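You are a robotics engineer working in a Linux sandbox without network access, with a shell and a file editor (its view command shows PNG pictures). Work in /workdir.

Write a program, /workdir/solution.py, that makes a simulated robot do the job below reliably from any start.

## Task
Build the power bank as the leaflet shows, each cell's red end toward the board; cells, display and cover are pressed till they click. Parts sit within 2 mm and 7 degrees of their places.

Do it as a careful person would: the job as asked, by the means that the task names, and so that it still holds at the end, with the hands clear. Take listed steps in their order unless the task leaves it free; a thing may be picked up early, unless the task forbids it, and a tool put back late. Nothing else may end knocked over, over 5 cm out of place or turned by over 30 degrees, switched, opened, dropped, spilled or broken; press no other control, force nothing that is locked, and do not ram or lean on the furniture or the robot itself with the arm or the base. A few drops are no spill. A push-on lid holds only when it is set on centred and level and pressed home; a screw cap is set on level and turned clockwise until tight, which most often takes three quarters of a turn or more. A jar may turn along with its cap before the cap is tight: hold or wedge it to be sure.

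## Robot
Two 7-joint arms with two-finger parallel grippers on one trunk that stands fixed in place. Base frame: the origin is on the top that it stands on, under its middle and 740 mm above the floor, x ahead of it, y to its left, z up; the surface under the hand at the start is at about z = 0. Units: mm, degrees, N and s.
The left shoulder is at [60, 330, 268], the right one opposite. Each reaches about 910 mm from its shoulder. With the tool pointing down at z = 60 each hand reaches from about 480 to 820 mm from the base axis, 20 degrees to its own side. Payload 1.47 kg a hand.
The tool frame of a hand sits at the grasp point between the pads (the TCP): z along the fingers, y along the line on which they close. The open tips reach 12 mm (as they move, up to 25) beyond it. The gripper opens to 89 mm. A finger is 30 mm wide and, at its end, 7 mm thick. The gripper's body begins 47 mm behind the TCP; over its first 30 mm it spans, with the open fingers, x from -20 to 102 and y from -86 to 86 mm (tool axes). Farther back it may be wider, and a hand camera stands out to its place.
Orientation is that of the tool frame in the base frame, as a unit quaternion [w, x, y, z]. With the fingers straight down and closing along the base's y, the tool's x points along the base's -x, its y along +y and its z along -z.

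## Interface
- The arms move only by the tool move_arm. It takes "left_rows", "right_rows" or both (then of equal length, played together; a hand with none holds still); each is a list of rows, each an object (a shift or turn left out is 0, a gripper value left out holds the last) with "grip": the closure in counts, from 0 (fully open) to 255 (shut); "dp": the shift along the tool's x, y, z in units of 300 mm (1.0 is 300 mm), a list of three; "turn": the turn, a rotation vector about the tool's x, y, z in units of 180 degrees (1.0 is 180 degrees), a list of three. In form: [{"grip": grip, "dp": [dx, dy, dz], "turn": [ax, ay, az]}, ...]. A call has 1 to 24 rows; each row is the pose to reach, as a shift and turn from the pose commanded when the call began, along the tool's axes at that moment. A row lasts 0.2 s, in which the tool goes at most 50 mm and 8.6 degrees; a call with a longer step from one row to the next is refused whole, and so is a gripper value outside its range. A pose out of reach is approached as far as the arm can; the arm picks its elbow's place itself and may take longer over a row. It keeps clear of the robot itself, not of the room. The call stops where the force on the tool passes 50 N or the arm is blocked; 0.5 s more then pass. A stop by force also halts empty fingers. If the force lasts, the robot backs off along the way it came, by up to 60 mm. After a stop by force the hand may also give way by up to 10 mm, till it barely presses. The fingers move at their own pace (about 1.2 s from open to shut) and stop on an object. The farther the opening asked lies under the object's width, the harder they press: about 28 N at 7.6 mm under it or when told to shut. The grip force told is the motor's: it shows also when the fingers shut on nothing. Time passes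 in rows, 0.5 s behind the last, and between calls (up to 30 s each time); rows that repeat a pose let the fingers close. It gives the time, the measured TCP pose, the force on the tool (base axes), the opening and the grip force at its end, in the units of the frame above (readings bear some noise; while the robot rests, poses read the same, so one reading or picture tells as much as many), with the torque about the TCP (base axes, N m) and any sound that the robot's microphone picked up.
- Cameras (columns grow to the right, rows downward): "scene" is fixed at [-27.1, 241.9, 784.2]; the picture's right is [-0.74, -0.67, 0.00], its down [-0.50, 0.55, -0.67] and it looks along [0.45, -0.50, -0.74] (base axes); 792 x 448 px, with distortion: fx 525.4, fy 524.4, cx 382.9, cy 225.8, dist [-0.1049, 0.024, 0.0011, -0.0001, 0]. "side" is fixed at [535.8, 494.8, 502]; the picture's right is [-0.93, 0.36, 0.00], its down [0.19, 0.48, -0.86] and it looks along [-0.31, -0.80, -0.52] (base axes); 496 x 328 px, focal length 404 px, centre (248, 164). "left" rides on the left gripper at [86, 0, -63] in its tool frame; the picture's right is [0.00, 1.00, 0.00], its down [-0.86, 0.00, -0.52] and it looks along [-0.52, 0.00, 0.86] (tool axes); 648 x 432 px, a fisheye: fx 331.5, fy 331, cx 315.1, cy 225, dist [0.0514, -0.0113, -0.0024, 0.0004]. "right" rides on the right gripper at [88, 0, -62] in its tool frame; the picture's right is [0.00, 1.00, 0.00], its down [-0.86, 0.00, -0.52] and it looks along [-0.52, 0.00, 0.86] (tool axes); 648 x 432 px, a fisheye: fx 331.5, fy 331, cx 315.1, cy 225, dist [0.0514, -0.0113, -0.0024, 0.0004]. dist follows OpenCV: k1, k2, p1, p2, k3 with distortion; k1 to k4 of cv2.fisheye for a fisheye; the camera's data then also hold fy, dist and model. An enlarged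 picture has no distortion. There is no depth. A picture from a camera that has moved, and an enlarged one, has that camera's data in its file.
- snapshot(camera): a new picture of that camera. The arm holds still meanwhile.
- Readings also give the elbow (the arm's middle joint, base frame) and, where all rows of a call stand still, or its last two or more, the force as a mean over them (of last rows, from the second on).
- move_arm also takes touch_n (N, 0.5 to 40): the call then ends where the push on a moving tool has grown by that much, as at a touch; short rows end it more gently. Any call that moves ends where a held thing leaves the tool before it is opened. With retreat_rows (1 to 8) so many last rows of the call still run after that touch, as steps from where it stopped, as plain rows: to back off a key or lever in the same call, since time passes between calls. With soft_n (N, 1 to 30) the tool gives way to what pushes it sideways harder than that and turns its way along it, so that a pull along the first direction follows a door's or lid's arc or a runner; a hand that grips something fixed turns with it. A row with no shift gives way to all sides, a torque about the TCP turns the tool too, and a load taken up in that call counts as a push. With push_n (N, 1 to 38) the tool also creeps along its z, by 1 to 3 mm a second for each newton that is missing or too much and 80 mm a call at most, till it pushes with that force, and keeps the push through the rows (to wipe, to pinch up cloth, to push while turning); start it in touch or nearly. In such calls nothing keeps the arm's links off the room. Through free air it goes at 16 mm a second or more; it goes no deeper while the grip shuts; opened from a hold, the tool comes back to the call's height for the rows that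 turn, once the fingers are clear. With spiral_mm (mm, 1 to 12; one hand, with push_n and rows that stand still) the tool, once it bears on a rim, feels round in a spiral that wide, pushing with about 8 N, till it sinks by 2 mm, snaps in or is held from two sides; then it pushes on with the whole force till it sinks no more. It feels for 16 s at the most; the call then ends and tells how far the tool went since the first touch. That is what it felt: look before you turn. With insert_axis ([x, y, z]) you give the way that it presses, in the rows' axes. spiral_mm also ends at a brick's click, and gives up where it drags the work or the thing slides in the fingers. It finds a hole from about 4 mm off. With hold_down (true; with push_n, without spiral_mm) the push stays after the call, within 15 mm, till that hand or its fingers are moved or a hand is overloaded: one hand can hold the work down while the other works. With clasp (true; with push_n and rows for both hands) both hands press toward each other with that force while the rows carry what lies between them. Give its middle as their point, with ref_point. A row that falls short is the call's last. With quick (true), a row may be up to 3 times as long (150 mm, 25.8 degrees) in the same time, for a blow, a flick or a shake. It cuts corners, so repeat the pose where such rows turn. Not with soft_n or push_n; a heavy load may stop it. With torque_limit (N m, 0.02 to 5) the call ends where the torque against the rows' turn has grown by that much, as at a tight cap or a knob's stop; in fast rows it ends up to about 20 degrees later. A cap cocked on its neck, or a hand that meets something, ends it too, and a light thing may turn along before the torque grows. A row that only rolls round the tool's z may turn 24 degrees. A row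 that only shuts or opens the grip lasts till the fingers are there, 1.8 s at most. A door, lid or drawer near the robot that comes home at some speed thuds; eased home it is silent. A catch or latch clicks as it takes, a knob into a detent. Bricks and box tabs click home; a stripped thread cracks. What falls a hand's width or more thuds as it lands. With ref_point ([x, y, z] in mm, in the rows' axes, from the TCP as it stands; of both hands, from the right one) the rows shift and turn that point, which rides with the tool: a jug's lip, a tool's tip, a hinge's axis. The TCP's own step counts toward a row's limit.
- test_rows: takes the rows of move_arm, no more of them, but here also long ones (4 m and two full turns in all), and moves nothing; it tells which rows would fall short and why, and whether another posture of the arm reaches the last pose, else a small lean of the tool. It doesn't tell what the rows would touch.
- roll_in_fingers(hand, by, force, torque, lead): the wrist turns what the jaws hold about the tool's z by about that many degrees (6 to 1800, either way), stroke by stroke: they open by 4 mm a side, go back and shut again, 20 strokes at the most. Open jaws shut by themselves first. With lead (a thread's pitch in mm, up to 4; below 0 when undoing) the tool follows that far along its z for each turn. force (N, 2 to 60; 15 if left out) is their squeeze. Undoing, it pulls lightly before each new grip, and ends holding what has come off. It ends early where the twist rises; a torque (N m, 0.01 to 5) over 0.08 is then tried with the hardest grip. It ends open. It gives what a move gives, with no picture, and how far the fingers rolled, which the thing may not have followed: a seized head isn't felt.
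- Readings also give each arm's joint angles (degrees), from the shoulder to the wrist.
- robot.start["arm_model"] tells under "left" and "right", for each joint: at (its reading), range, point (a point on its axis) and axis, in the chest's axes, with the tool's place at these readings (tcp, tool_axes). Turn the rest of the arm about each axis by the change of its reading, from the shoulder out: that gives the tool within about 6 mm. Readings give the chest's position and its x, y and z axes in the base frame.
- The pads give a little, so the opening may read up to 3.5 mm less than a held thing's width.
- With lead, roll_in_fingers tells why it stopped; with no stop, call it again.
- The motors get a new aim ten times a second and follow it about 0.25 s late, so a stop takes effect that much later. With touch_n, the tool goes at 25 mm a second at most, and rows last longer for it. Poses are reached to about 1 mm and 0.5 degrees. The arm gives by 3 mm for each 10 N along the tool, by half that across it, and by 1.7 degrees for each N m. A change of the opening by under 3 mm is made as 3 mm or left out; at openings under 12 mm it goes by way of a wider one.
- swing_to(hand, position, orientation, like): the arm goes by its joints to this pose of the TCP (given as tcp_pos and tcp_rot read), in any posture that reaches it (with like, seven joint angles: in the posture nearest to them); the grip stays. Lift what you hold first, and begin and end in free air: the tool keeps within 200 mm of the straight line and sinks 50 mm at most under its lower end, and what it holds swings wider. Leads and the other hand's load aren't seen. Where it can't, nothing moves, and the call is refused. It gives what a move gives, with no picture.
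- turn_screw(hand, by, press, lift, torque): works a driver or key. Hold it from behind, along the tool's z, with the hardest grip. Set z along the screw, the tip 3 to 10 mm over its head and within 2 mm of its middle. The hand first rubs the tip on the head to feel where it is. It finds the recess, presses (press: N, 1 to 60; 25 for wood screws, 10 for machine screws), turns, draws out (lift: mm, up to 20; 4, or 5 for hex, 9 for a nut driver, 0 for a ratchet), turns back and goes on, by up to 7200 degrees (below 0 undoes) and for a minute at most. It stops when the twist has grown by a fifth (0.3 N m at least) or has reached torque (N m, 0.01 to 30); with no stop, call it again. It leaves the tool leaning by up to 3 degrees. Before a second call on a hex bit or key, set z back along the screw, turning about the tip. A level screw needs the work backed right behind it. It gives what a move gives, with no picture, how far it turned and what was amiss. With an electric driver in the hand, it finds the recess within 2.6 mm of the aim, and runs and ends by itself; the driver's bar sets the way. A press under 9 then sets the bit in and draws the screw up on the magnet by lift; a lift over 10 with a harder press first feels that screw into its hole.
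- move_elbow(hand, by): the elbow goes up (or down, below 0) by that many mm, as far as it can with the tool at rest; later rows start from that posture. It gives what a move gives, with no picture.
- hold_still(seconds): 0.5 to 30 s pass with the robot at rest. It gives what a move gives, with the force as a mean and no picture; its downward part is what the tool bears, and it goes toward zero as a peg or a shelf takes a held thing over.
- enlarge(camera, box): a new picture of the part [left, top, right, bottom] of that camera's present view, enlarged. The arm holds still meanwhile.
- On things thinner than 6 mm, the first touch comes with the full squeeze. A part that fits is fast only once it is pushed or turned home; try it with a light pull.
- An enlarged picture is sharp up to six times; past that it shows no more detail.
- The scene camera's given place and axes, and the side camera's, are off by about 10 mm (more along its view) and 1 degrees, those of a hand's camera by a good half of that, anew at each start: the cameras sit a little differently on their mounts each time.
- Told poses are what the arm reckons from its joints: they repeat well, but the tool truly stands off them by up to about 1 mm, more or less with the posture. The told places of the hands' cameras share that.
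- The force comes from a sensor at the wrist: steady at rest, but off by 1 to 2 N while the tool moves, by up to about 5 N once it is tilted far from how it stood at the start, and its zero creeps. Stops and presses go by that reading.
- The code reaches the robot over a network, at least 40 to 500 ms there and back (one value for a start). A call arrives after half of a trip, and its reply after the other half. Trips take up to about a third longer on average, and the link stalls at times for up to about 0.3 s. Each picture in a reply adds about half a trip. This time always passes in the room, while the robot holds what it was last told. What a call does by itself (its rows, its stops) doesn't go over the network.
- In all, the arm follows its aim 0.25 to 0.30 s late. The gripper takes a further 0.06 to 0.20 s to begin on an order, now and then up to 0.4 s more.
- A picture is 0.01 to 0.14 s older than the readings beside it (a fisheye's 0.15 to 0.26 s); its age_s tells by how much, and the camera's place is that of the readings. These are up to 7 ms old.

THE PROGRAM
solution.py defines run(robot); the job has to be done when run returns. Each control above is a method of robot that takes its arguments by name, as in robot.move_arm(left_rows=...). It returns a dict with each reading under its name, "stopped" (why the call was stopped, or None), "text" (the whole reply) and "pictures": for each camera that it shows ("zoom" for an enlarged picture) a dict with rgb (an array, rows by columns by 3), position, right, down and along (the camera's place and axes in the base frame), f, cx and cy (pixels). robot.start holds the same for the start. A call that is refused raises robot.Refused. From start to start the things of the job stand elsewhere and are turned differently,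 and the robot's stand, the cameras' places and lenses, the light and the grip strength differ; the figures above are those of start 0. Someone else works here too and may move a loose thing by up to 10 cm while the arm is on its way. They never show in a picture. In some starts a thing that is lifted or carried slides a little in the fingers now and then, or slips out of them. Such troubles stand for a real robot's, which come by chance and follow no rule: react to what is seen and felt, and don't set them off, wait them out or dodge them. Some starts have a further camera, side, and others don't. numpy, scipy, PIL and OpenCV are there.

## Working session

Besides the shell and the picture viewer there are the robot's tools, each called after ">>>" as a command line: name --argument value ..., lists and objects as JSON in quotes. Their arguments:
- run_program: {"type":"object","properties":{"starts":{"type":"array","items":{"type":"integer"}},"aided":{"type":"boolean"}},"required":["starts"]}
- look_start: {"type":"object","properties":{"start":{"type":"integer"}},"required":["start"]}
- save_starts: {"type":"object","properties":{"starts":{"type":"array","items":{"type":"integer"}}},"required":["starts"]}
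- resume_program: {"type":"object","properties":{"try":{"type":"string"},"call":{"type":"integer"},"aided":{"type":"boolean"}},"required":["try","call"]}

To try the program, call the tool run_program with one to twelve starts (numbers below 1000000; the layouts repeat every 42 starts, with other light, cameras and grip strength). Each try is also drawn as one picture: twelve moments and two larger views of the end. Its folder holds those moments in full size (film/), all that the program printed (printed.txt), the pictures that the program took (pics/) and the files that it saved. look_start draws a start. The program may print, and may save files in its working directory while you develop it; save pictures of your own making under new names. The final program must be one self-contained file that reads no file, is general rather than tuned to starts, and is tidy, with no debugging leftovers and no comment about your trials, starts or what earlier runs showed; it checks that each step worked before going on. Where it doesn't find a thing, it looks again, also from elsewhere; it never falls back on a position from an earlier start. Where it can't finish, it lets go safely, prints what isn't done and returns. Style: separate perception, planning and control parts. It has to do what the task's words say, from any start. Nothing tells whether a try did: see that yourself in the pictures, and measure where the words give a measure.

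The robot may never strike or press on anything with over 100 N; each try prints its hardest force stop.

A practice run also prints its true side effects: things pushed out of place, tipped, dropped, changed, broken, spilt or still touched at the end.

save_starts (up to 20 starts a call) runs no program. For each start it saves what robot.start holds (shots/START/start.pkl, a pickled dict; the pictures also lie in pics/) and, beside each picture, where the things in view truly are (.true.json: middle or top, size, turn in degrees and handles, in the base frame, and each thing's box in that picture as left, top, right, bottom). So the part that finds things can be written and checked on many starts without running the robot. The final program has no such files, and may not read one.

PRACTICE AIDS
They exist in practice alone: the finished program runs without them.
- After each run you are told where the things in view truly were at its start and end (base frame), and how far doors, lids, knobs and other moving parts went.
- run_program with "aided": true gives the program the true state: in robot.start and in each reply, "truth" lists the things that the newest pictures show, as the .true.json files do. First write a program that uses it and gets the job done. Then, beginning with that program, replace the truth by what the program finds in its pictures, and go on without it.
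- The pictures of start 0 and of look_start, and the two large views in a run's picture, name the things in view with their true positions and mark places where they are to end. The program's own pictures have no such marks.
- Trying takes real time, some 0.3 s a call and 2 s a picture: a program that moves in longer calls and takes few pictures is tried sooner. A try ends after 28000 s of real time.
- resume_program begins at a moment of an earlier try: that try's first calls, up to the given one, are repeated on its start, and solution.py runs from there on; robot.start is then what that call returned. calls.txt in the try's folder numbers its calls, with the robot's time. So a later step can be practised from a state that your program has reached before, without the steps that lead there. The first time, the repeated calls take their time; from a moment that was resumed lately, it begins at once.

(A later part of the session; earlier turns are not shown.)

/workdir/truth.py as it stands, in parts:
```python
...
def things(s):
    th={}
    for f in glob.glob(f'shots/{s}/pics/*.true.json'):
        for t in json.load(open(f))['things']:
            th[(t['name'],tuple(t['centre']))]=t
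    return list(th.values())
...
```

View /workdir/tmp/a.png

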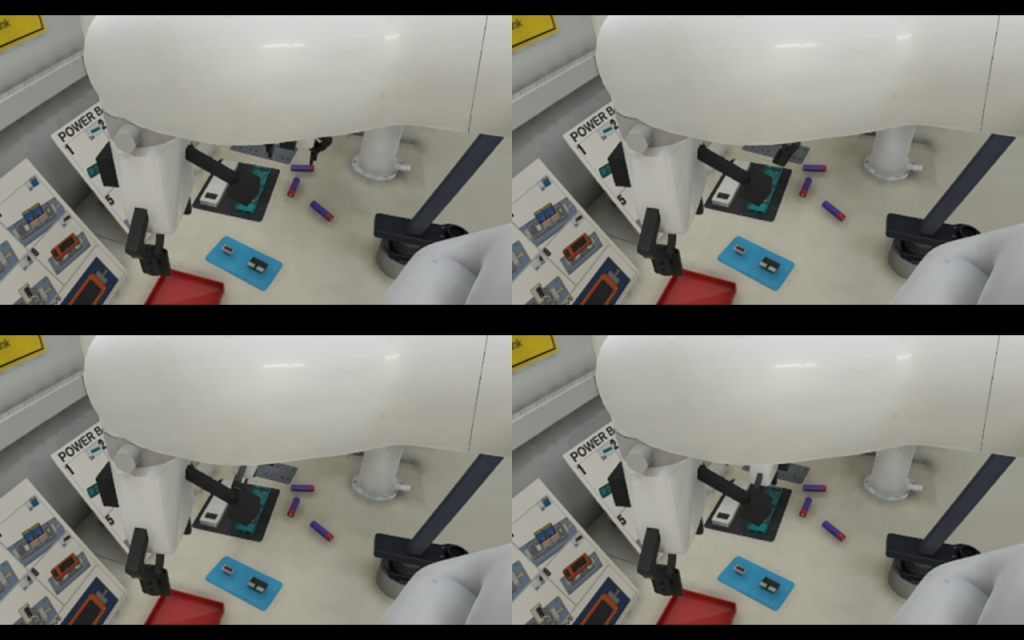

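```bash
cd /workdir; ls; ls runs src tmp; wc -l src/*.py tmp/*.py ex.py
```

```text
ex.py
lib0.py
mont.py
pics
runs
shots
show.py
solution.py
src
start0
tmp
truth.py
runs:
003_start0
004_start1
005_start1
006_start23
007_start13
008_start23

src:
a_head.py
b_parts.py
d_fit.py

tmp:
a.png
b.png
c.png
cal0.py
cal23.npy
ex_ctl.py
geo_common.py
geofit.py
geofit2.py
kin0.py
o2.py
ortho.py
top.py
  116 src/a_head.py
  166 src/b_parts.py
  209 src/d_fit.py
   35 tmp/cal0.py
   44 tmp/ex_ctl.py
    5 tmp/geo_common.py
   83 tmp/geofit.py
   51 tmp/geofit2.py
   26 tmp/kin0.py
   16 tmp/o2.py
   23 tmp/ortho.py
   18 tmp/top.py
   21 ex.py
  813 total
```

```bash
cd /workdir; cat src/a_head.py src/b_parts.py
```

```text
"""Build the power bank: board, display, four cells and cover go into the case.

The parts of this file, in order:
  geometry     rigid transforms
  parts        shapes of the things, each in its own frame
  perception   finding things by colour, fitting their edges, calibrating a hand camera
  planning     arm kinematics, clearances, choice of grips and postures
  control      moves of one hand, with the checks that go with them
  task         the leaflet's steps, each one checked

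Lengths are in mm, angles in degrees. A pose is a 4 x 4 matrix. A part's frame lies in the
middle of its underside (a cell's: in its middle); in the finished power bank all frames are
parallel, with x pointing away from the board's end.
"""
import itertools
from dataclasses import dataclass, field

import cv2
import numpy as np
from scipy import ndimage
from scipy.optimize import least_squares
from scipy.spatial.transform import Rotation


# ======================================================================== geometry

def rot(axis, degrees):
    return Rotation.from_euler(axis, degrees, degrees=True).as_matrix()


def rotvec(vector):
    return Rotation.from_rotvec(vector, degrees=True).as_matrix()


def turn_of(matrix):
    return Rotation.from_matrix(matrix).as_rotvec(degrees=True)


def pose(position=(0, 0, 0), rotation=np.eye(3)):
    result = np.eye(4)
    result[:3, :3], result[:3, 3] = rotation, position
    return result


def flat_pose(x, y, z, yaw):
    return pose((x, y, z), rot('z', yaw))


def inverse(p):
    return pose(-p[:3, :3].T @ p[:3, 3], p[:3, :3].T)


def apply(p, points):
    return np.asarray(points, float) @ p[:3, :3].T + p[:3, 3]


def shifted(p, shift):
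    return pose(p[:3, 3] + shift, p[:3, :3])


def raised(p, height):
    return shifted(p, (0, 0, height))


def nudged(p, step):
    """The pose moved by a shift and a turn, both along its own axes."""
    return p @ pose(step[:3], rotvec(step[3:6]))


def difference(a, b):
    """The shift and turn, along a's axes, that lead from a to b."""
    d = inverse(a) @ b
    return np.r_[d[:3, 3], turn_of(d[:3, :3])]


def distance(a, b):
    return float(np.linalg.norm(a[:3, 3] - b[:3, 3]))


def angle_between(a, b):
    return float(np.linalg.norm(difference(a, b)[3:]))


def yaw_of(p):
    return float(np.degrees(np.arctan2(p[1, 0], p[0, 0])))


def tilt_of(p):
    return float(np.degrees(np.arccos(np.clip(p[2, 2], -1, 1))))


def wrap(degrees):
    return (degrees + 180) % 360 - 180


def unit(v):
    v = np.asarray(v, float)
    return v / np.maximum(np.linalg.norm(v, axis=-1, keepdims=True), 1e-12)


def corners(low, high):
    return np.array(list(itertools.product(*zip(low, high))), float)


def box_distance(points, frame, low, high):
    """Signed distance of points from a box given in a frame."""
    local = apply(inverse(frame), points)
    out = np.maximum(np.asarray(low) - local, local - np.asarray(high))
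    return np.linalg.norm(np.maximum(out, 0), axis=-1) + np.minimum(out.max(axis=-1), 0)


def segment_distance(points, a, b):
    a, b = np.asarray(a, float), np.asarray(b, float)
    share = np.clip((points - a) @ (b - a) / max((b - a) @ (b - a), 1e-9), 0, 1)
    return np.linalg.norm(points - a - share[..., None] * (b - a), axis=-1)


# ======================================================================== parts

# Colour mixes that are higher on the inner side of an edge than on the outer side.
LIGHT = (0.33, 0.34, 0.33)
DARK = (-0.33, -0.34, -0.33)
WHITE = (0.0, 0.5, 0.5)
PALE = (0.0, 0.0, 1.0)
RED = (1.0, -1.0, 0.0)
WARM = (1.0, 0.0, 0.0)
TEAL = (-1.0, 1.0, 0.0)
MAGENTA = (0.5, -1.0, 0.5)
RED_NOT_PURPLE = (0.7, 0.0, -0.7)
NOT_BLUE = (0.5, 0.0, -0.5)


@dataclass
class Edges:
    """Points on a thing's edges, with the way along, the way out and the colour inside."""
    points: np.ndarray
    along: np.ndarray
    out: np.ndarray
    colour: np.ndarray

    def __getitem__(self, keep):
        return Edges(self.points[keep], self.along[keep], self.out[keep], self.colour[keep])

    def __len__(self):
        return len(self.points)

    @staticmethod
    def join(pieces):
        return Edges(*(np.concatenate([getattr(piece, name) for piece in pieces])
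                       for name in ('points', 'along', 'out', 'colour')))

    def facing(self, eye):
        return np.sum((eye - self.points) * self.out, axis=1) > 0


def line(a, b, out, colour, gap=1.0, margin=0.5):
    a, b = np.asarray(a, float), np.asarray(b, float)
    length = np.linalg.norm(b - a)
    count = max(2, int((length - 2 * margin) / gap + 1.437))
    share = np.linspace(margin, length - margin, count)[:, None] / length
    return Edges(a + share * (b - a), *(np.tile(np.asarray(v, float), (count, 1))
                                        for v in (unit(b - a), out, colour)))


def rectangle(xs, ys, z, colour, gap=1.0, margin=0.5, sides='xXyY'):
    """Edges of a level rectangle; x and y name its low sides, X and Y its high ones."""
    (x0, x1), (y0, y1) = sorted(xs), sorted(ys)
    ends = {'x': ((x0, y0), (x0, y1), (-1, 0, 0)), 'X': ((x1, y0), (x1, y1), (1, 0, 0)),
            'y': ((x0, y0), (x1, y0), (0, -1, 0)), 'Y': ((x0, y1), (x1, y1), (0, 1, 0))}
    return Edges.join([line((*ends[s][0], z), (*ends[s][1], z), ends[s][2], colour, gap, margin)
                       for s in sides])


def silhouette(xs, ys, zs, colour, eye, gap=1.0, margin=0.5, sides='xXyY'):
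    """Outline of an upright box: the top of the walls turned away, the foot of the others."""
    foot, top = (rectangle(xs, ys, z, colour, gap, margin, sides) for z in zs)
    return Edges.join([foot[foot.facing(eye)], top[~top.facing(eye)]])


def ring(x, radius, angles, axial, radial, colour):
    """An arc round the x axis whose way out is axial or radial."""
    c, s, ones = np.cos(angles), np.sin(angles), np.ones(len(angles))
    return Edges(np.c_[x * ones, radius * c, radius * s], np.c_[0 * c, -s, c],
                 np.c_[axial * ones, radial * c, radial * s], np.tile(colour, (len(angles), 1)))


class Shape:
    """A kind of thing: its box, its edges as seen from an eye, and the walls that hide them."""
    name, low, high, walls = '', (0, 0, 0), (0, 0, 0), ()

    def edges(self, eye):
        raise NotImplementedError

    @property
    def middle(self):
        return (np.array(self.low) + self.high) / 2


class Case(Shape):
    name, low, high = 'case', (-88.8, -23.5, 0), (88.8, 23.5, 13)
    RIM, DIVIDER, FLOOR = 9.8, 11.9, 2.0
    BAYS, LANES = (-20.8, 50.0), (-11.05, 11.05)
    BOARD_SEAT = pose((-71.55, 0, 6.5))
    COVER_SEAT = pose((0, 0, RIM))
    walls = ([((-89, 21.4, 0), (89, 23.3, 9.4)), ((-89, -23.3, 0), (89, -21.4, 9.4))]
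             + [((x - 2.6, -20, 0), (x + 2.6, 20, 11.5)) for x in (-56.3, 14.6, 85.4)]
             + [((x + dx - 3.3, -1.8, 0), (x + dx + 3.3, 1.8, 11)) for x in BAYS for dx in (-23.9, 23.9)])

    def __init__(self, content=()):
        """'content' holds the boxes of what is already built in."""
        self.walls = [*Case.walls, *content]
        self.marks = Edges.join([piece for x in self.BAYS for y in self.LANES for piece in self._marks(x, y)])

    def _marks(self, x, y):
        yield rectangle((x - 30, x - 17.95), (y - 7, y + 7), self.FLOOR, RED, 1.5, 1.5)
        yield rectangle((x + 20.8, x + 28.9), (y - 0.9, y + 0.9), self.FLOOR, WARM, 1.5, 0.6)
        x, y = x - 24.15, y + 0.8
        for sign, tip in ((-1, 'xy'), (1, 'XY')):
            yield rectangle((x + sign * 0.9, x + sign * 4.2), (y - 0.9, y + 0.9), self.FLOOR, WHITE, 1, 0.6,
                            'yY' + tip[0])
            yield rectangle((x - 0.9, x + 0.9), (y + sign * 0.9, y + sign * 4.2), self.FLOOR, WHITE, 1, 0.6,
                            'xX' + tip[1])

    def edges(self, eye):
        outer = Edges.join([silhouette((-88.8, 88.8), (-23.5, 23.5), (1.0, self.RIM), TEAL, eye, gap, 7.5, sides)
                            for gap, sides in ((2, 'yY'), (0.8, 'xX'))])
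        inner = rectangle((-86.9, 86.9), (-21.6, 21.6), self.RIM, DARK, 2, 6, 'xyY')
        return Edges.join([self.marks, outer, inner[~inner.facing(eye)]])

    @classmethod
    def cell_seat(cls, bay, lane):
        return pose((cls.BAYS[bay], cls.LANES[lane], cls.FLOOR + Cell.RADIUS))


class Board(Shape):
    name, low, high = 'board', (-12.5, -18, 0), (12.5, 18, 7)
    DISPLAY_SEAT = pose((4.8, 0, 4.0))

    def edges(self, eye):
        pieces = []
        for sign, side in ((-1, 'y'), (1, 'Y')):
            pieces.append(rectangle((-12.35, -3.25), (sign * 3.25, sign * 17.95), 6.8, WARM, 0.6, 0.8))
            block = rectangle((-1.7, 12.45), (sign * 14.2, sign * 18), 6.8, DARK, 0.6, 0.8, 'X' + side)
            pieces.append(block[~block.facing(eye)])
        return Edges.join(pieces)


class Display(Shape):
    name, low, high = 'display', (-6, -12, 0), (6, 12, 8)

    def edges(self, eye):
        return Edges.join([rectangle((-5, 5), (6.95, 11), 8, RED, 0.5),
                           rectangle((-5, 5), (-11, 6.95), 8, DARK, 0.6, 0.5, 'xXy'),
                           silhouette((-6, 6), (-12, 12), (0.6, 7.66), WARM, eye, 0.8, 0.8)])


class Cell(Shape):
    name, low, high = 'cell', (-32.5, -9.2, -9.2), (32.5, 9.2, 9.2)
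    RADIUS = 9.2

    def edges(self, eye):
        bearing = np.arctan2(eye[2], eye[1])
        half = np.arccos(min(1.0, self.RADIUS / max(np.hypot(eye[1], eye[2]), 1e-6)))
        arc = bearing + np.radians(np.linspace(-65, 65, 25))
        pieces = [ring(-22.1, 9.1, arc, 1, 0, RED_NOT_PURPLE)]
        for sign in (-1, 1):
            out = np.array([0, np.cos(bearing + sign * half), np.sin(bearing + sign * half)])
            pieces.append(line(9.1 * out + (-27, 0, 0), 9.1 * out + (31, 0, 0), out, MAGENTA, 1.2))
            if sign * eye[0] > 34:
                pieces.append(ring(sign * 32, 8.3, arc + np.pi, 0, 1, MAGENTA))
            else:
                pieces.append(ring(sign * 32, 8.3, arc, sign, 0, MAGENTA))
        return Edges.join(pieces)


class Cover(Shape):
    name, low, high = 'cover', (-88.8, -23.5, 0), (88.8, 23.5, 13)

    def edges(self, eye):
        return Edges.join([rectangle((-76.85, -56.85), (-14.95, 14.95), 13, DARK, 0.7, 3)]
                          + [silhouette((-88.8, 88.8), (-23.45, 23.45), (-0.2, 11.65), PALE, eye, gap, 7.5, sides)
                             for gap, sides in ((2, 'yY'), (0.8, 'xX'))])
```

```bash
cd /workdir; cat src/d_fit.py tmp/ex_ctl.py ex.py; cat tmp/kin0.py truth.py mont.py
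```

```text
# ======================================================================== perception

class Camera:
    """What is known about one camera: how far it truly sits off its told place."""

    def __init__(self):
        self.error = np.zeros(6)
        self.calibrated = False


class View:
    """One picture with its lens and the place it was taken from."""

    def __init__(self, picture, camera):
        self.rgb = np.asarray(picture['rgb'])
        self.camera = camera
        axes = np.stack([picture[name] for name in ('right', 'down', 'along')], axis=1)
        self.told = pose(picture['position'], Rotation.from_matrix(axes).as_matrix())
        self.focal = np.array([picture['f'], picture.get('fy', picture['f'])], float)
        self.centre = np.array([picture['cx'], picture['cy']], float)
        self.model, self.dist = picture.get('model'), picture.get('dist')
        self.size = np.array(self.rgb.shape[1::-1])
        self.blockers = []
        self._smooth = {}

    @property
    def pose(self):
        return nudged(self.told, self.camera.error)

    def project(self, points, camera_pose=None):
        """Pixels of points; those behind the camera land far outside the picture."""
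        local = apply(inverse(self.pose if camera_pose is None else camera_pose), points)
        radius = np.maximum(np.hypot(local[..., 0], local[..., 1]), 1e-9)
        theta = np.arctan2(radius, local[..., 2])
        if self.model == 'fisheye':
            bent = theta * (1 + sum(k * theta ** (2 * i + 2) for i, k in enumerate(self.dist)))
            bent = np.where(theta < 1.4, bent, 9.0)
        else:
            bent = np.tan(np.minimum(theta, 1.4))
            if self.model == 'radial':
                bent = np.where(bent < 1.2, bent * (1 + self.dist[0] * bent ** 2 + self.dist[1] * bent ** 4), 9.0)
        return local[..., :2] * (bent / radius)[..., None] * self.focal + self.centre

    def inside(self, pixels, margin=0):
        return np.all((pixels >= margin) & (pixels <= self.size - 1 - margin), axis=-1)

    def pixels_per_mm(self, point):
        return self.focal[0] / np.linalg.norm(np.asarray(point) - self.told[:3, 3])

    def smooth(self, sigma):
        sigma = round(float(sigma), 1)
        if sigma not in self._smooth:
            self._smooth[sigma] = cv2.GaussianBlur(self.rgb.astype(np.float32), (0, 0), sigma)
        return self._smooth[sigma]

    def sample(self, pixels, sigma=0.6):
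        flat = np.clip(pixels, -9, 3000).astype(np.float32).reshape(len(pixels), -1, 2)
        values = cv2.remap(self.smooth(sigma), flat[..., 0], flat[..., 1], cv2.INTER_LINEAR,
                           borderMode=cv2.BORDER_REPLICATE)
        return values.reshape(*pixels.shape[:-1], 3)

    def hidden(self, points, boxes=()):
        """Which points lie behind the fingers or behind one of the (frame, low, high) boxes."""
        result = np.zeros(points.shape[:-1], bool)
        eye = self.pose[:3, 3]
        for frame, low, high in [*self.blockers, *boxes]:
            to_box = inverse(frame)
            start, way = apply(to_box, eye), (points - eye) @ to_box[:3, :3].T
            way = np.where(np.abs(way) < 1e-9, 1e-9, way)
            a, b = (np.asarray(low) - start) / way, (np.asarray(high) - start) / way
            enter, leave = np.minimum(a, b).max(axis=-1), np.maximum(a, b).min(axis=-1)
            result |= (enter < leave) & (enter < 1) & (leave > 0)
        return result


def visible_edges(view, shape, place):
    """The edges of a shape that a view can show, their pixels and the outward normals there."""
    edges = shape.edges(apply(inverse(place), view.pose[:3, 3]))
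    points = apply(place, edges.points)
    keep = view.inside(view.project(points), 5) & ~view.hidden(points, [(place, *b) for b in shape.walls])
    edges = edges[keep]
    pixels, ahead, outside = (view.project(apply(place, edges.points + step))
                              for step in (0, 0.2 * edges.along, 0.2 * edges.out))
    normals = unit(ahead - pixels)[:, ::-1] * (1, -1)
    normals *= np.sign(np.sum(normals * (outside - pixels), axis=1))[:, None]
    return edges, pixels, normals


@dataclass
class Matches:
    """Model points paired with the picture's edges; 'asked' counts the unpaired ones too."""
    view: View
    points: np.ndarray
    pixels: np.ndarray
    normals: np.ndarray
    weights: np.ndarray
    asked: int

    def gaps(self, place, camera_pose=None):
        seen = self.view.project(apply(place, self.points), camera_pose)
        return np.sum((seen - self.pixels) * self.normals, axis=1)


def match_edges(view, shape, place, reach):
    """Seek each visible edge across its length, up to 'reach' mm from where it is expected."""
    edges, pixels, normals = visible_edges(view, shape, place)
    if not len(edges):
        return Matches(view, edges.points, pixels, normals, np.zeros(0), 0)
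    span = max(2.5, reach * view.pixels_per_mm(place[:3, 3]))
    offsets = np.arange(-np.ceil(span) - 3, np.ceil(span) + 3.1, 0.5)
    tangents = normals[:, ::-1] * (1, -1)
    grid = (pixels[:, None, None] + offsets[None, :, None, None] * normals[:, None, None]
            + np.array([-1.5, 0, 1.5])[None, None, :, None] * tangents[:, None, None])
    profile = np.einsum('nktc,nc->nk', view.sample(grid), edges.colour) / 3
    drop = -5 * ndimage.gaussian_filter1d(profile, 1.6, axis=1, order=1, mode='nearest')
    peak = (drop >= np.roll(drop, 1, 1)) & (drop > np.roll(drop, -1, 1)) & (np.abs(offsets) <= span)
    merit = np.where(peak, np.maximum(drop, 0) * np.exp(-(offsets / span) ** 2), 0)
    rows, best = np.arange(len(edges)), np.clip(merit.argmax(axis=1), 1, len(offsets) - 2)
    before, top, after = (drop[rows, best + k] for k in (-1, 0, 1))
    where = offsets[best] + 0.25 * (before - after) / np.minimum(before - 2 * top + after, -1e-6)
    found = (merit[rows, best] > 0) & (top > 5)
    return Matches(view, edges.points[found], (pixels + where[:, None] * normals)[found],
                   normals[found], np.sqrt(np.minimum(top[found] / 25, 1)), len(edges))


@dataclass
class Fit:
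    """A fitted pose; 'quality' is the share of the visible edges that lie where they should."""
    pose: np.ndarray
    quality: float
    count: int

    def good(self, quality=0.6, count=40):
        return self.quality >= quality and self.count >= count


def search(view, shape, start, span, turn, step=1.0):
    """The pose near 'start' (shifted along its x and y, turned about its z) with the best edges."""
    edges, _, normals = visible_edges(view, shape, start)
    if len(edges) < 12:
        return start
    every = slice(None, None, 1 + len(edges) // 160)
    edges, normals = edges[every], normals[every]
    turn_step = np.degrees(step / np.abs(edges.points[:, :2]).max())
    steps = [np.arange(-int(np.ceil(limit / size)), int(np.ceil(limit / size)) + 1) * size
             for limit, size in zip((*np.broadcast_to(span, 2), turn), (step, step, turn_step))]
    shifts = np.array([(x, y, 0) for x in steps[0] for y in steps[1]])
    width = max(1.0, 0.7 * step * view.pixels_per_mm(start[:3, 3]))
    best = (-np.inf, start)
    for yaw in steps[2]:
        pixels = view.project(apply(start, shifts[:, None] + edges.points @ rot('z', yaw).T))
        drop = np.einsum('snc,nc->sn', view.sample(pixels - width * normals, 0.6 * width)
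                         - view.sample(pixels + width * normals, 0.6 * width), edges.colour)
        score = np.maximum(np.tanh(drop / 35), -0.3).mean(axis=1)
        if score.max() > best[0]:
            best = (score.max(), start @ pose(shifts[score.argmax()], rot('z', yaw)))
    return best[1]


def edge_system(matches, place, reach, move):
    """Weighted gaps (mm) of matched edges and their slopes; move(step) gives part and camera pose."""
    scale = matches.view.pixels_per_mm(place[:3, 3])
    gaps = matches.gaps(*move(np.zeros(6))) / scale
    slopes = np.stack([(matches.gaps(*move(1e-3 * e)) / scale - gaps) / 1e-3 for e in np.eye(6)], axis=1)
    weights = matches.weights / np.sqrt(1 + (gaps / max(0.3 * reach, 0.5 / scale)) ** 2)
    weights = weights * np.sqrt(30 / max(len(gaps), 30)) / max(0.06, 0.3 / scale)
    return gaps * weights, slopes * weights[:, None]


def refine(view, shape, start, spread, prior=None, reaches=(1.6, 1.0, 0.6, 0.4)):
    """Fit a pose to the edges; 'spread' tells how far it may lie from 'prior' along each axis."""
    place, prior, stiffness = start, start if prior is None else prior, 1 / np.asarray(spread, float)
    for reach in reaches:
        matches = match_edges(view, shape, place, reach)
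        if len(matches.points) < 10:
            return Fit(place, 0.0, matches.asked)
        for _ in range(3):
            gaps, slopes = edge_system(matches, place, reach, lambda step: (nudged(place, step), None))
            step = np.linalg.lstsq(np.vstack([slopes, np.diag(stiffness)]),
                                   -np.r_[gaps, stiffness * difference(prior, place)], rcond=None)[0]
            place = nudged(place, step)
    matches = match_edges(view, shape, place, reaches[-1])
    tolerance = max(0.9, 0.25 * view.pixels_per_mm(place[:3, 3]))
    return Fit(place, np.sum(np.abs(matches.gaps(place)) < tolerance) / max(matches.asked, 1), matches.asked)


def locate(view, shape, guess, span, turn, spread):
    """Search within 'span' mm and 'turn' degrees of a guess, then fit."""
    start = guess
    if np.max(span) > 5:
        start = search(view, shape, start, span, turn, 2.0)
        span, turn = 2.0, min(turn, np.degrees(2.0 / max(shape.high[:2])))
    return refine(view, shape, search(view, shape, start, span, turn, 0.7), spread)


def calibrate(camera, sightings):
    """Set a hand camera's error so that all (view, fitted pose) of one resting thing agree."""
    seen = [(view.told, inverse(view.pose) @ place) for view, place in sightings]

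    def residuals(x):
        common = nudged(sightings[0][1], x[6:])
        gaps = [difference(common, nudged(told, x[:6]) @ relative) / (0.3, 0.3, 0.3, 0.15, 0.15, 0.08)
                for told, relative in seen]
        return np.r_[np.concatenate(gaps), x[:3] / 6, x[3:6] / 0.8]

    solution = least_squares(residuals, np.r_[camera.error, np.zeros(6)], loss='soft_l1', f_scale=1.5)
    camera.error = solution.x[:6]
    return nudged(sightings[0][1], solution.x[6:]), float(np.sqrt(np.mean(solution.fun[:-6] ** 2)))
import pickle
DOWN=np.diag([-1.,1,-1])
def tip_reach(w): return 12+np.sqrt(55**2-(w/2-9)**2)-42.05
def counts(w): return int(np.clip(round(255*(1-w/89)),0,255))
def q2R(q): return Rotation.from_quat([q[1],q[2],q[3],q[0]]).as_matrix()
def R2q(R):
    q=Rotation.from_matrix(R).as_quat(); return [q[3],q[0],q[1],q[2]]
class H:
    def __init__(s,robot,side,state=None):
        s.r=robot; s.side=side; s.cam=Camera(); s.read(robot.start)
        v=View(robot.snapshot(camera=side)['pictures'][side],s.cam); s.mount=inverse(s.pose)@v.told; s.fish=v; s.log=[]
    def read(s,r):
        s.last=r; s.pose=pose(r[s.side+'_tcp_pos'],q2R(r[s.side+'_tcp_rot'])); s.width=r[s.side+'_width']; s.force=np.array(r[s.side+'_wrist_force'])
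        for k in r:
            if 'sound' in k or 'heard' in k: print('SOUND',k,r[k])
    def go(s,t,step=40,**kw):
        while True:
            d=difference(s.pose,t); n=max(1,int(np.ceil(np.linalg.norm(d[:3])/step)),int(np.ceil(np.linalg.norm(d[3:])/8)))
            rows=[{'dp':list(d[:3]*k/n/300),'turn':list(d[3:]*k/n/180)} for k in range(1,min(n,24)+1)]
            r=s.r.move_arm(**{s.side+'_rows':rows},**kw); s.read(r)
            if n<=24 or r['stopped']: break
        if r['stopped']: print('stopped',r['stopped'][:110],s.force)
        return r
    def grip(s,w):
        r=s.r.move_arm(**{s.side+'_rows':[{'grip':counts(w)}]}); s.read(r); return r
    def blockers(s):
        w=s.width/2; t=tip_reach(s.width)
        return [(s.pose,(-16.5,min(a*(w-1),a*(w+13)),-40),(16.5,max(a*(w-1),a*(w+13)),t+1)) for a in (-1,1)]
    def zoom(s,pts,margin=6):
        u=s.fish.project(np.atleast_2d(pts),nudged(s.pose@s.mount,s.cam.error)); lo,hi=u.min(0)-margin,u.max(0)+margin
        c=(lo+hi)/2; h=max(54,(hi-lo).max()/2)
        box=[max(0,c[0]-h),max(0,c[1]-h),min(648,c[0]+h),min(432,c[1]+h)]
        p=s.r.enlarge(camera=s.side,box=[float(b) for b in box])['pictures']['zoom']; v=View(p,s.cam); v.blockers=s.blockers()
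        s.log.append((p,s.pose,s.width)); return v
def look_pose(h,target,yaw,dist,tilt):
    R=rot('z',yaw)@DOWN@rot('y',31.06-tilt); along=R@h.mount[:3,2]
    return pose(np.array(target)-along*dist-R@h.mount[:3,3],R)
def truth_pose(t):
    c=np.array(t['centre']); 
    if 'cell' not in t['name']: c[2]=t['foot_top_z'][0]
    return pose(c,rot('z',t['yaw']))
def show(tag,f,ref=None):
    print(tag,'q=%.2f n=%d'%(f.quality,f.count),np.round(f.pose[:3,3],2),'yaw %.2f tilt %.2f'%(yaw_of(f.pose),tilt_of(f.pose)),'' if ref is None else np.round(difference(ref,f.pose),2))
def box(shape,pl): return apply(pl,corners(shape.low,shape.high))
def run(robot):
    L=H(robot,'left'); A=H(robot,'right')
    L.go(pose([350,300,300],rot('z',10)@DOWN))
    T={}
    for t in robot.start['truth']: T.setdefault(t['name'],[]).append(truth_pose(t))
    A.read(robot.swing_to(hand='right',position=[380,-250,200],orientation=R2q(rot('z',90)@DOWN),like=[14,-20,0,130,0,70,100]))
    case=T['power bank case'][0]; CS=Case(); sights=[]
    c=case[:3,3]
    for yaw,tilt,off in ((90,15,(0,0,0)),(90,15,(90,0,0)),(90,15,(-90,0,0)),(150,31,(0,0,0)),(210,0,(0,0,0)),(270,31,(0,0,0)),(180,20,(0,70,0)),(180,20,(0,-70,0))):
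        A.go(look_pose(A,c+off,yaw,230,tilt)); v=A.zoom(box(CS,case),14)
        f=locate(v,CS,case,10,3,(20,20,10,3,3,10)); show('case',f); sights.append((v,f.pose))
    case,rms=calibrate(A.cam,sights); print(np.round(A.cam.error,2),rms,np.round(case[:3,3],2),yaw_of(case),tilt_of(case))
    for v,p in sights: show('re',refine(v,CS,case,(5,5,5,2,2,2)),case)
    base=pose(c+(0,0,70),rot('z',180)@DOWN); A.go(base); p0=A.pose
    rng=np.random.default_rng(0)
    cmd=np.zeros(3)
    for d in ([0,0,-10],[0,0,10],[.6,0,0],[.6,0,0],[-1,0,0],[0,1,0],[0,-2,0],[0,0,-2],[0,0,-2],[0,0,-2],[0,0,-1],[0,0,-1],[0,0,-.6],[0,0,-.6],[0,0,-5],[0,0,15]):
        A.go(shifted(A.pose,d)); cmd+=d
        v=A.zoom(apply(case,[[-30,0,0],[30,0,0]])); f=refine(v,CS,case,(5,5,5,.01,.01,2))
        print(d,'meas-cmd',np.round(A.pose[:3,3]-base[:3,3]-cmd,2),np.round(difference(base,A.pose)[3:],2),'case',np.round(f.pose[:3,3]-c,2))
    pickle.dump((A.cam.error,case,T,A.log),open('state.pkl','wb'))
import sys; sys.path.insert(0,'.')
from truth import *
from lib0 import *
log,shots=pickle.load(open('runs/006_start23/data.pkl','rb'))
d=start(23); m=d['arm_model']['right']; print(m); print(d['chest position'])
pts=np.array(m['point'])+d['chest position']; ax=np.array(m['axis']); ax/=np.linalg.norm(ax,axis=1)[:,None]; at=np.array(m['at'])
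tcp=np.array(m['tcp'])+d['chest position']; TA=np.array(m['tool_axes']).T
def fk(q):
    R=np.eye(3); t=np.zeros(3); P=[];A=[]
    for i in range(7):
        p=R@pts[i]+t; a=R@ax[i]; P.append(p);A.append(a)
        Ri=Rot.from_rotvec(a*np.radians(q[i]-at[i])).as_matrix()
        R=Ri@R; t=Ri@(t-p)+p
    return R@tcp+t,R@TA,np.array(P),np.array(A)
p,R,P,A=fk(np.zeros(7)); print(np.round(P,1),np.round(A,3),p,np.round(R,3))
def step(q,pt,Rt):
    for it in range(4):
        p,R,P,A=fk(q)
        J=np.vstack([np.cross(A,p-P).T/300,A.T])
        e=np.r_[(pt-p)/300,Rot.from_matrix(Rt@R.T).as_rotvec()]
        q=q+np.degrees(np.linalg.pinv(J)@e)
    return q
for q0,p0,R0,p1,R1,q1,el in log[:22]:
    q=np.array(q0); rv=Rot.from_matrix(R0.T@R1).as_rotvec()
    for s in np.linspace(0,1,30): q=step(q,p0+s*(p1-p0),R0@Rot.from_rotvec(s*rv).as_matrix())
    print(np.round(fk(q0)[0]-p0,1),np.round(q),np.round(np.array(q1)-q))
import json,glob,pickle
def things(s):
    th={}
    for f in glob.glob(f'shots/{s}/pics/*.true.json'):
        for t in json.load(open(f))['things']:
            th[(t['name'],tuple(t['centre']))]=t
    return list(th.values())
def start(s): return pickle.load(open(f'shots/{s}/start.pkl','rb'))
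import sys,cv2,numpy as np
def mont(files,out,cols=2,scale=1.0):
    ims=[cv2.imread(f) if isinstance(f,str) else f for f in files]
    ims=[cv2.resize(i,None,fx=scale,fy=scale,interpolation=cv2.INTER_AREA if scale<1 else cv2.INTER_CUBIC) for i in ims]
    h=max(i.shape[0] for i in ims); w=max(i.shape[1] for i in ims)
    rows=(len(ims)+cols-1)//cols
    M=np.zeros((rows*h,cols*w,3),np.uint8)
    for k,i in enumerate(ims):
        r,c=divmod(k,cols); M[r*h:r*h+i.shape[0],c*w:c*w+i.shape[1]]=i
    cv2.imwrite(out,M)
if __name__=='__main__':
    mont(sys.argv[4:],sys.argv[1],int(sys.argv[2]),float(sys.argv[3]))
```

View /workdir/start0/pics/000_scene.png

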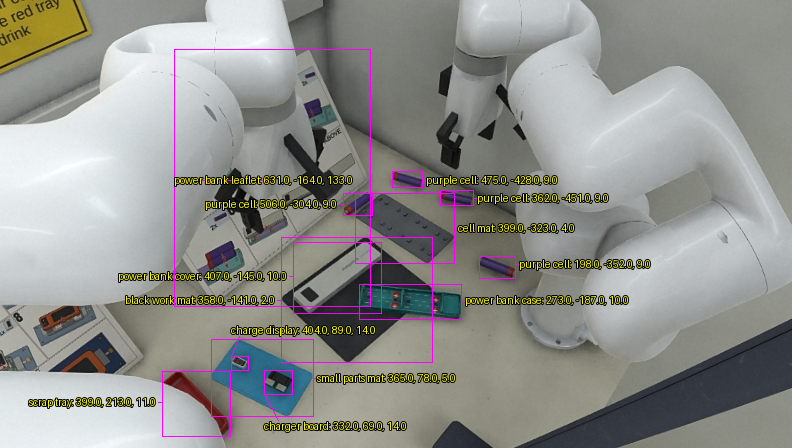

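```bash
cd /workdir; python3 -c "
from truth import *
for t in things(23): print(t)
"; ls runs/006_start23 runs/006_start23/pics | head -80; cat runs/008_start23/calls.txt | head -40; ls runs/005_start1/pics | wc -l
```

```text
{'name': 'power bank case', 'centre': [362.0, -138.0, 10.0], 'size': [178.0, 47.0, 13.0], 'yaw': -90.0, 'tilt': 0, 'foot_top_z': [3.0, 16.0], 'box': [85, 76, 237, 134]}
{'name': 'charger board', 'centre': [288.0, 98.0, 14.0], 'size': [25.0, 36.0, 7.0], 'yaw': -106.0, 'tilt': 0, 'foot_top_z': [10.0, 17.0], 'box': [355, 8, 395, 50]}
{'name': 'purple cell', 'centre': [182.0, -104.0, 9.0], 'size': [65.0, 18.0, 18.0], 'yaw': -38.0, 'tilt': 0, 'foot_top_z': [0.0, 18.0], 'box': [147, -93, 203, -28]}
{'name': 'purple cell', 'centre': [255.0, -258.0, 9.0], 'size': [65.0, 18.0, 18.0], 'yaw': 15.0, 'tilt': 162, 'foot_top_z': [-2.0, 21.0], 'box': [31, -6, 91, 68]}
{'name': 'purple cell', 'centre': [264.0, -171.0, 9.0], 'size': [65.0, 18.0, 18.0], 'yaw': -94.0, 'tilt': 0, 'foot_top_z': [0.0, 18.0], 'box': [89, 6, 153, 40]}
{'name': 'purple cell', 'centre': [436.0, -391.0, 11.0], 'size': [65.0, 18.0, 18.0], 'yaw': -151.0, 'tilt': 7, 'foot_top_z': [-1.0, 23.0], 'box': [4, 151, 40, 199]}
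{'name': 'charge display', 'centre': [359.0, 78.0, 14.0], 'size': [12.0, 24.0, 8.0], 'yaw': -106.0, 'tilt': 0, 'foot_top_z': [10.0, 18.0], 'box': [343, 84, 362, 109]}
{'name': 'power bank cover', 'centre': [454.0, -138.0, 10.0], 'size': [178.0, 47.0, 13.0], 'yaw': -90.0, 'tilt': 0, 'foot_top_z': [3.0, 16.0], 'box': [103, 156, 243, 200]}
{'name': 'small parts mat', 'centre': [321.0, 88.0, 5.0], 'size': [80.0, 150.0, 10.0], 'yaw': -106.0, 'tilt': 0, 'foot_top_z': [0.0, 10.0], 'box': [308, -19, 430, 134]}
{'name': 'cell mat', 'centre': [384.0, -332.0, 4.0], 'size': [90.0, 190.0, 8.0], 'yaw': -97.0, 'tilt': 0, 'foot_top_z': [0.0, 8.0], 'box': [-4, 47, 96, 204]}
{'name': 'scrap tray', 'centre': [399.0, 213.0, 11.0], 'size': [100.0, 130.0, 22.0], 'yaw': -90.0, 'tilt': 0, 'foot_top_z': [0.0, 22.0], 'box': [411, 75, 523, 194]}
{'name': 'power bank leaflet', 'centre': [631.0, -91.0, 133.0], 'size': [420.0, 193.0, 265.0], 'yaw': -93.0, 'tilt': 0, 'foot_top_z': [0.0, 265.0], 'box': [9, 224, 397, 480]}
{'name': 'black work mat', 'centre': [404.0, -138.0, 2.0], 'size': [210.0, 180.0, 3.0], 'yaw': -90.0, 'tilt': 0, 'foot_top_z': [0.0, 3.0], 'box': [69, 51, 261, 208]}
{'name': 'phone cover', 'centre': [369.0, 398.0, 29.0], 'size': [132.0, 58.0, 10.0], 'yaw': -90.0, 'tilt': 0, 'foot_top_z': [24.0, 34.0], 'box': [547, 100, 636, 162]}
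runs/006_start23:
calls.txt
data.pkl
film
film.png
pics
printed.txt
solution.py

runs/006_start23/pics:
000_left.json
000_left.png
000_right.json
000_right.png
000_scene.json
000_scene.png
000_side.json
000_side.png
005_right.json
005_right.png
006_zoom.json
006_zoom.png
007_zoom.json
007_zoom.png
008_zoom.json
008_zoom.png
009_zoom.json
009_zoom.png
011_zoom.json
011_zoom.png
014_zoom.json
014_zoom.png
015_zoom.json
015_zoom.png
016_zoom.json
016_zoom.png
017_zoom.json
017_zoom.png
019_zoom.json
019_zoom.png
020_zoom.json
020_zoom.png
021_zoom.json
021_zoom.png
022_zoom.json
022_zoom.png
025_zoom.json
025_zoom.png
027_zoom.json
027_zoom.png
028_zoom.json
028_zoom.png
029_zoom.json
029_zoom.png
031_zoom.json
031_zoom.png
033_zoom.json
033_zoom.png
037_zoom.json
037_zoom.png
039_zoom.json
039_zoom.png
042_zoom.json
042_zoom.png
045_zoom.json
045_zoom.png
047_zoom.json
047_zoom.png
051_zoom.json
051_zoom.png
053_zoom.json
053_zoom.png
056_zoom.json
056_zoom.png
058_zoom.json
058_zoom.png
061_zoom.json
061_zoom.png
065_zoom.json
065_zoom.png
1 0.2 s snapshot
2 0.6 s snapshot
3 3.6 s move_arm
4 5.8 s swing_to
5 7.4 s move_arm
6 7.7 s enlarge
7 9.2 s move_arm
8 9.5 s enlarge
9 11.6 s move_arm
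10 11.8 s enlarge
11 14.4 s move_arm
12 14.6 s enlarge
13 18.1 s move_arm
14 18.4 s enlarge
15 21.4 s move_arm
16 21.6 s enlarge
17 25.0 s move_arm
18 25.2 s enlarge
19 27.5 s move_arm
20 27.7 s enlarge
21 29.6 s move_arm
22 30.6 s move_arm
23 30.8 s enlarge
24 32.0 s move_arm
25 32.3 s enlarge
26 33.4 s move_arm
27 33.6 s enlarge
28 34.8 s move_arm
29 35.1 s enlarge
30 36.2 s move_arm
31 36.4 s enlarge
32 37.6 s move_arm
33 37.8 s enlarge
34 39.0 s move_arm
35 39.2 s enlarge
36 40.4 s move_arm
37 40.6 s enlarge
38 41.7 s move_arm
39 42.0 s enlarge
40 43.1 s move_arm
82
```

```bash
cd /workdir; ls runs/005_start1/pics/*zoom.png | wc -l; python3 mont.py tmp/a.png 7 0.33 runs/005_start1/pics/*zoom.png; python3 mont.py tmp/b.png 7 0.33 runs/006_start23/pics/*zoom.png
```

```text
21
```

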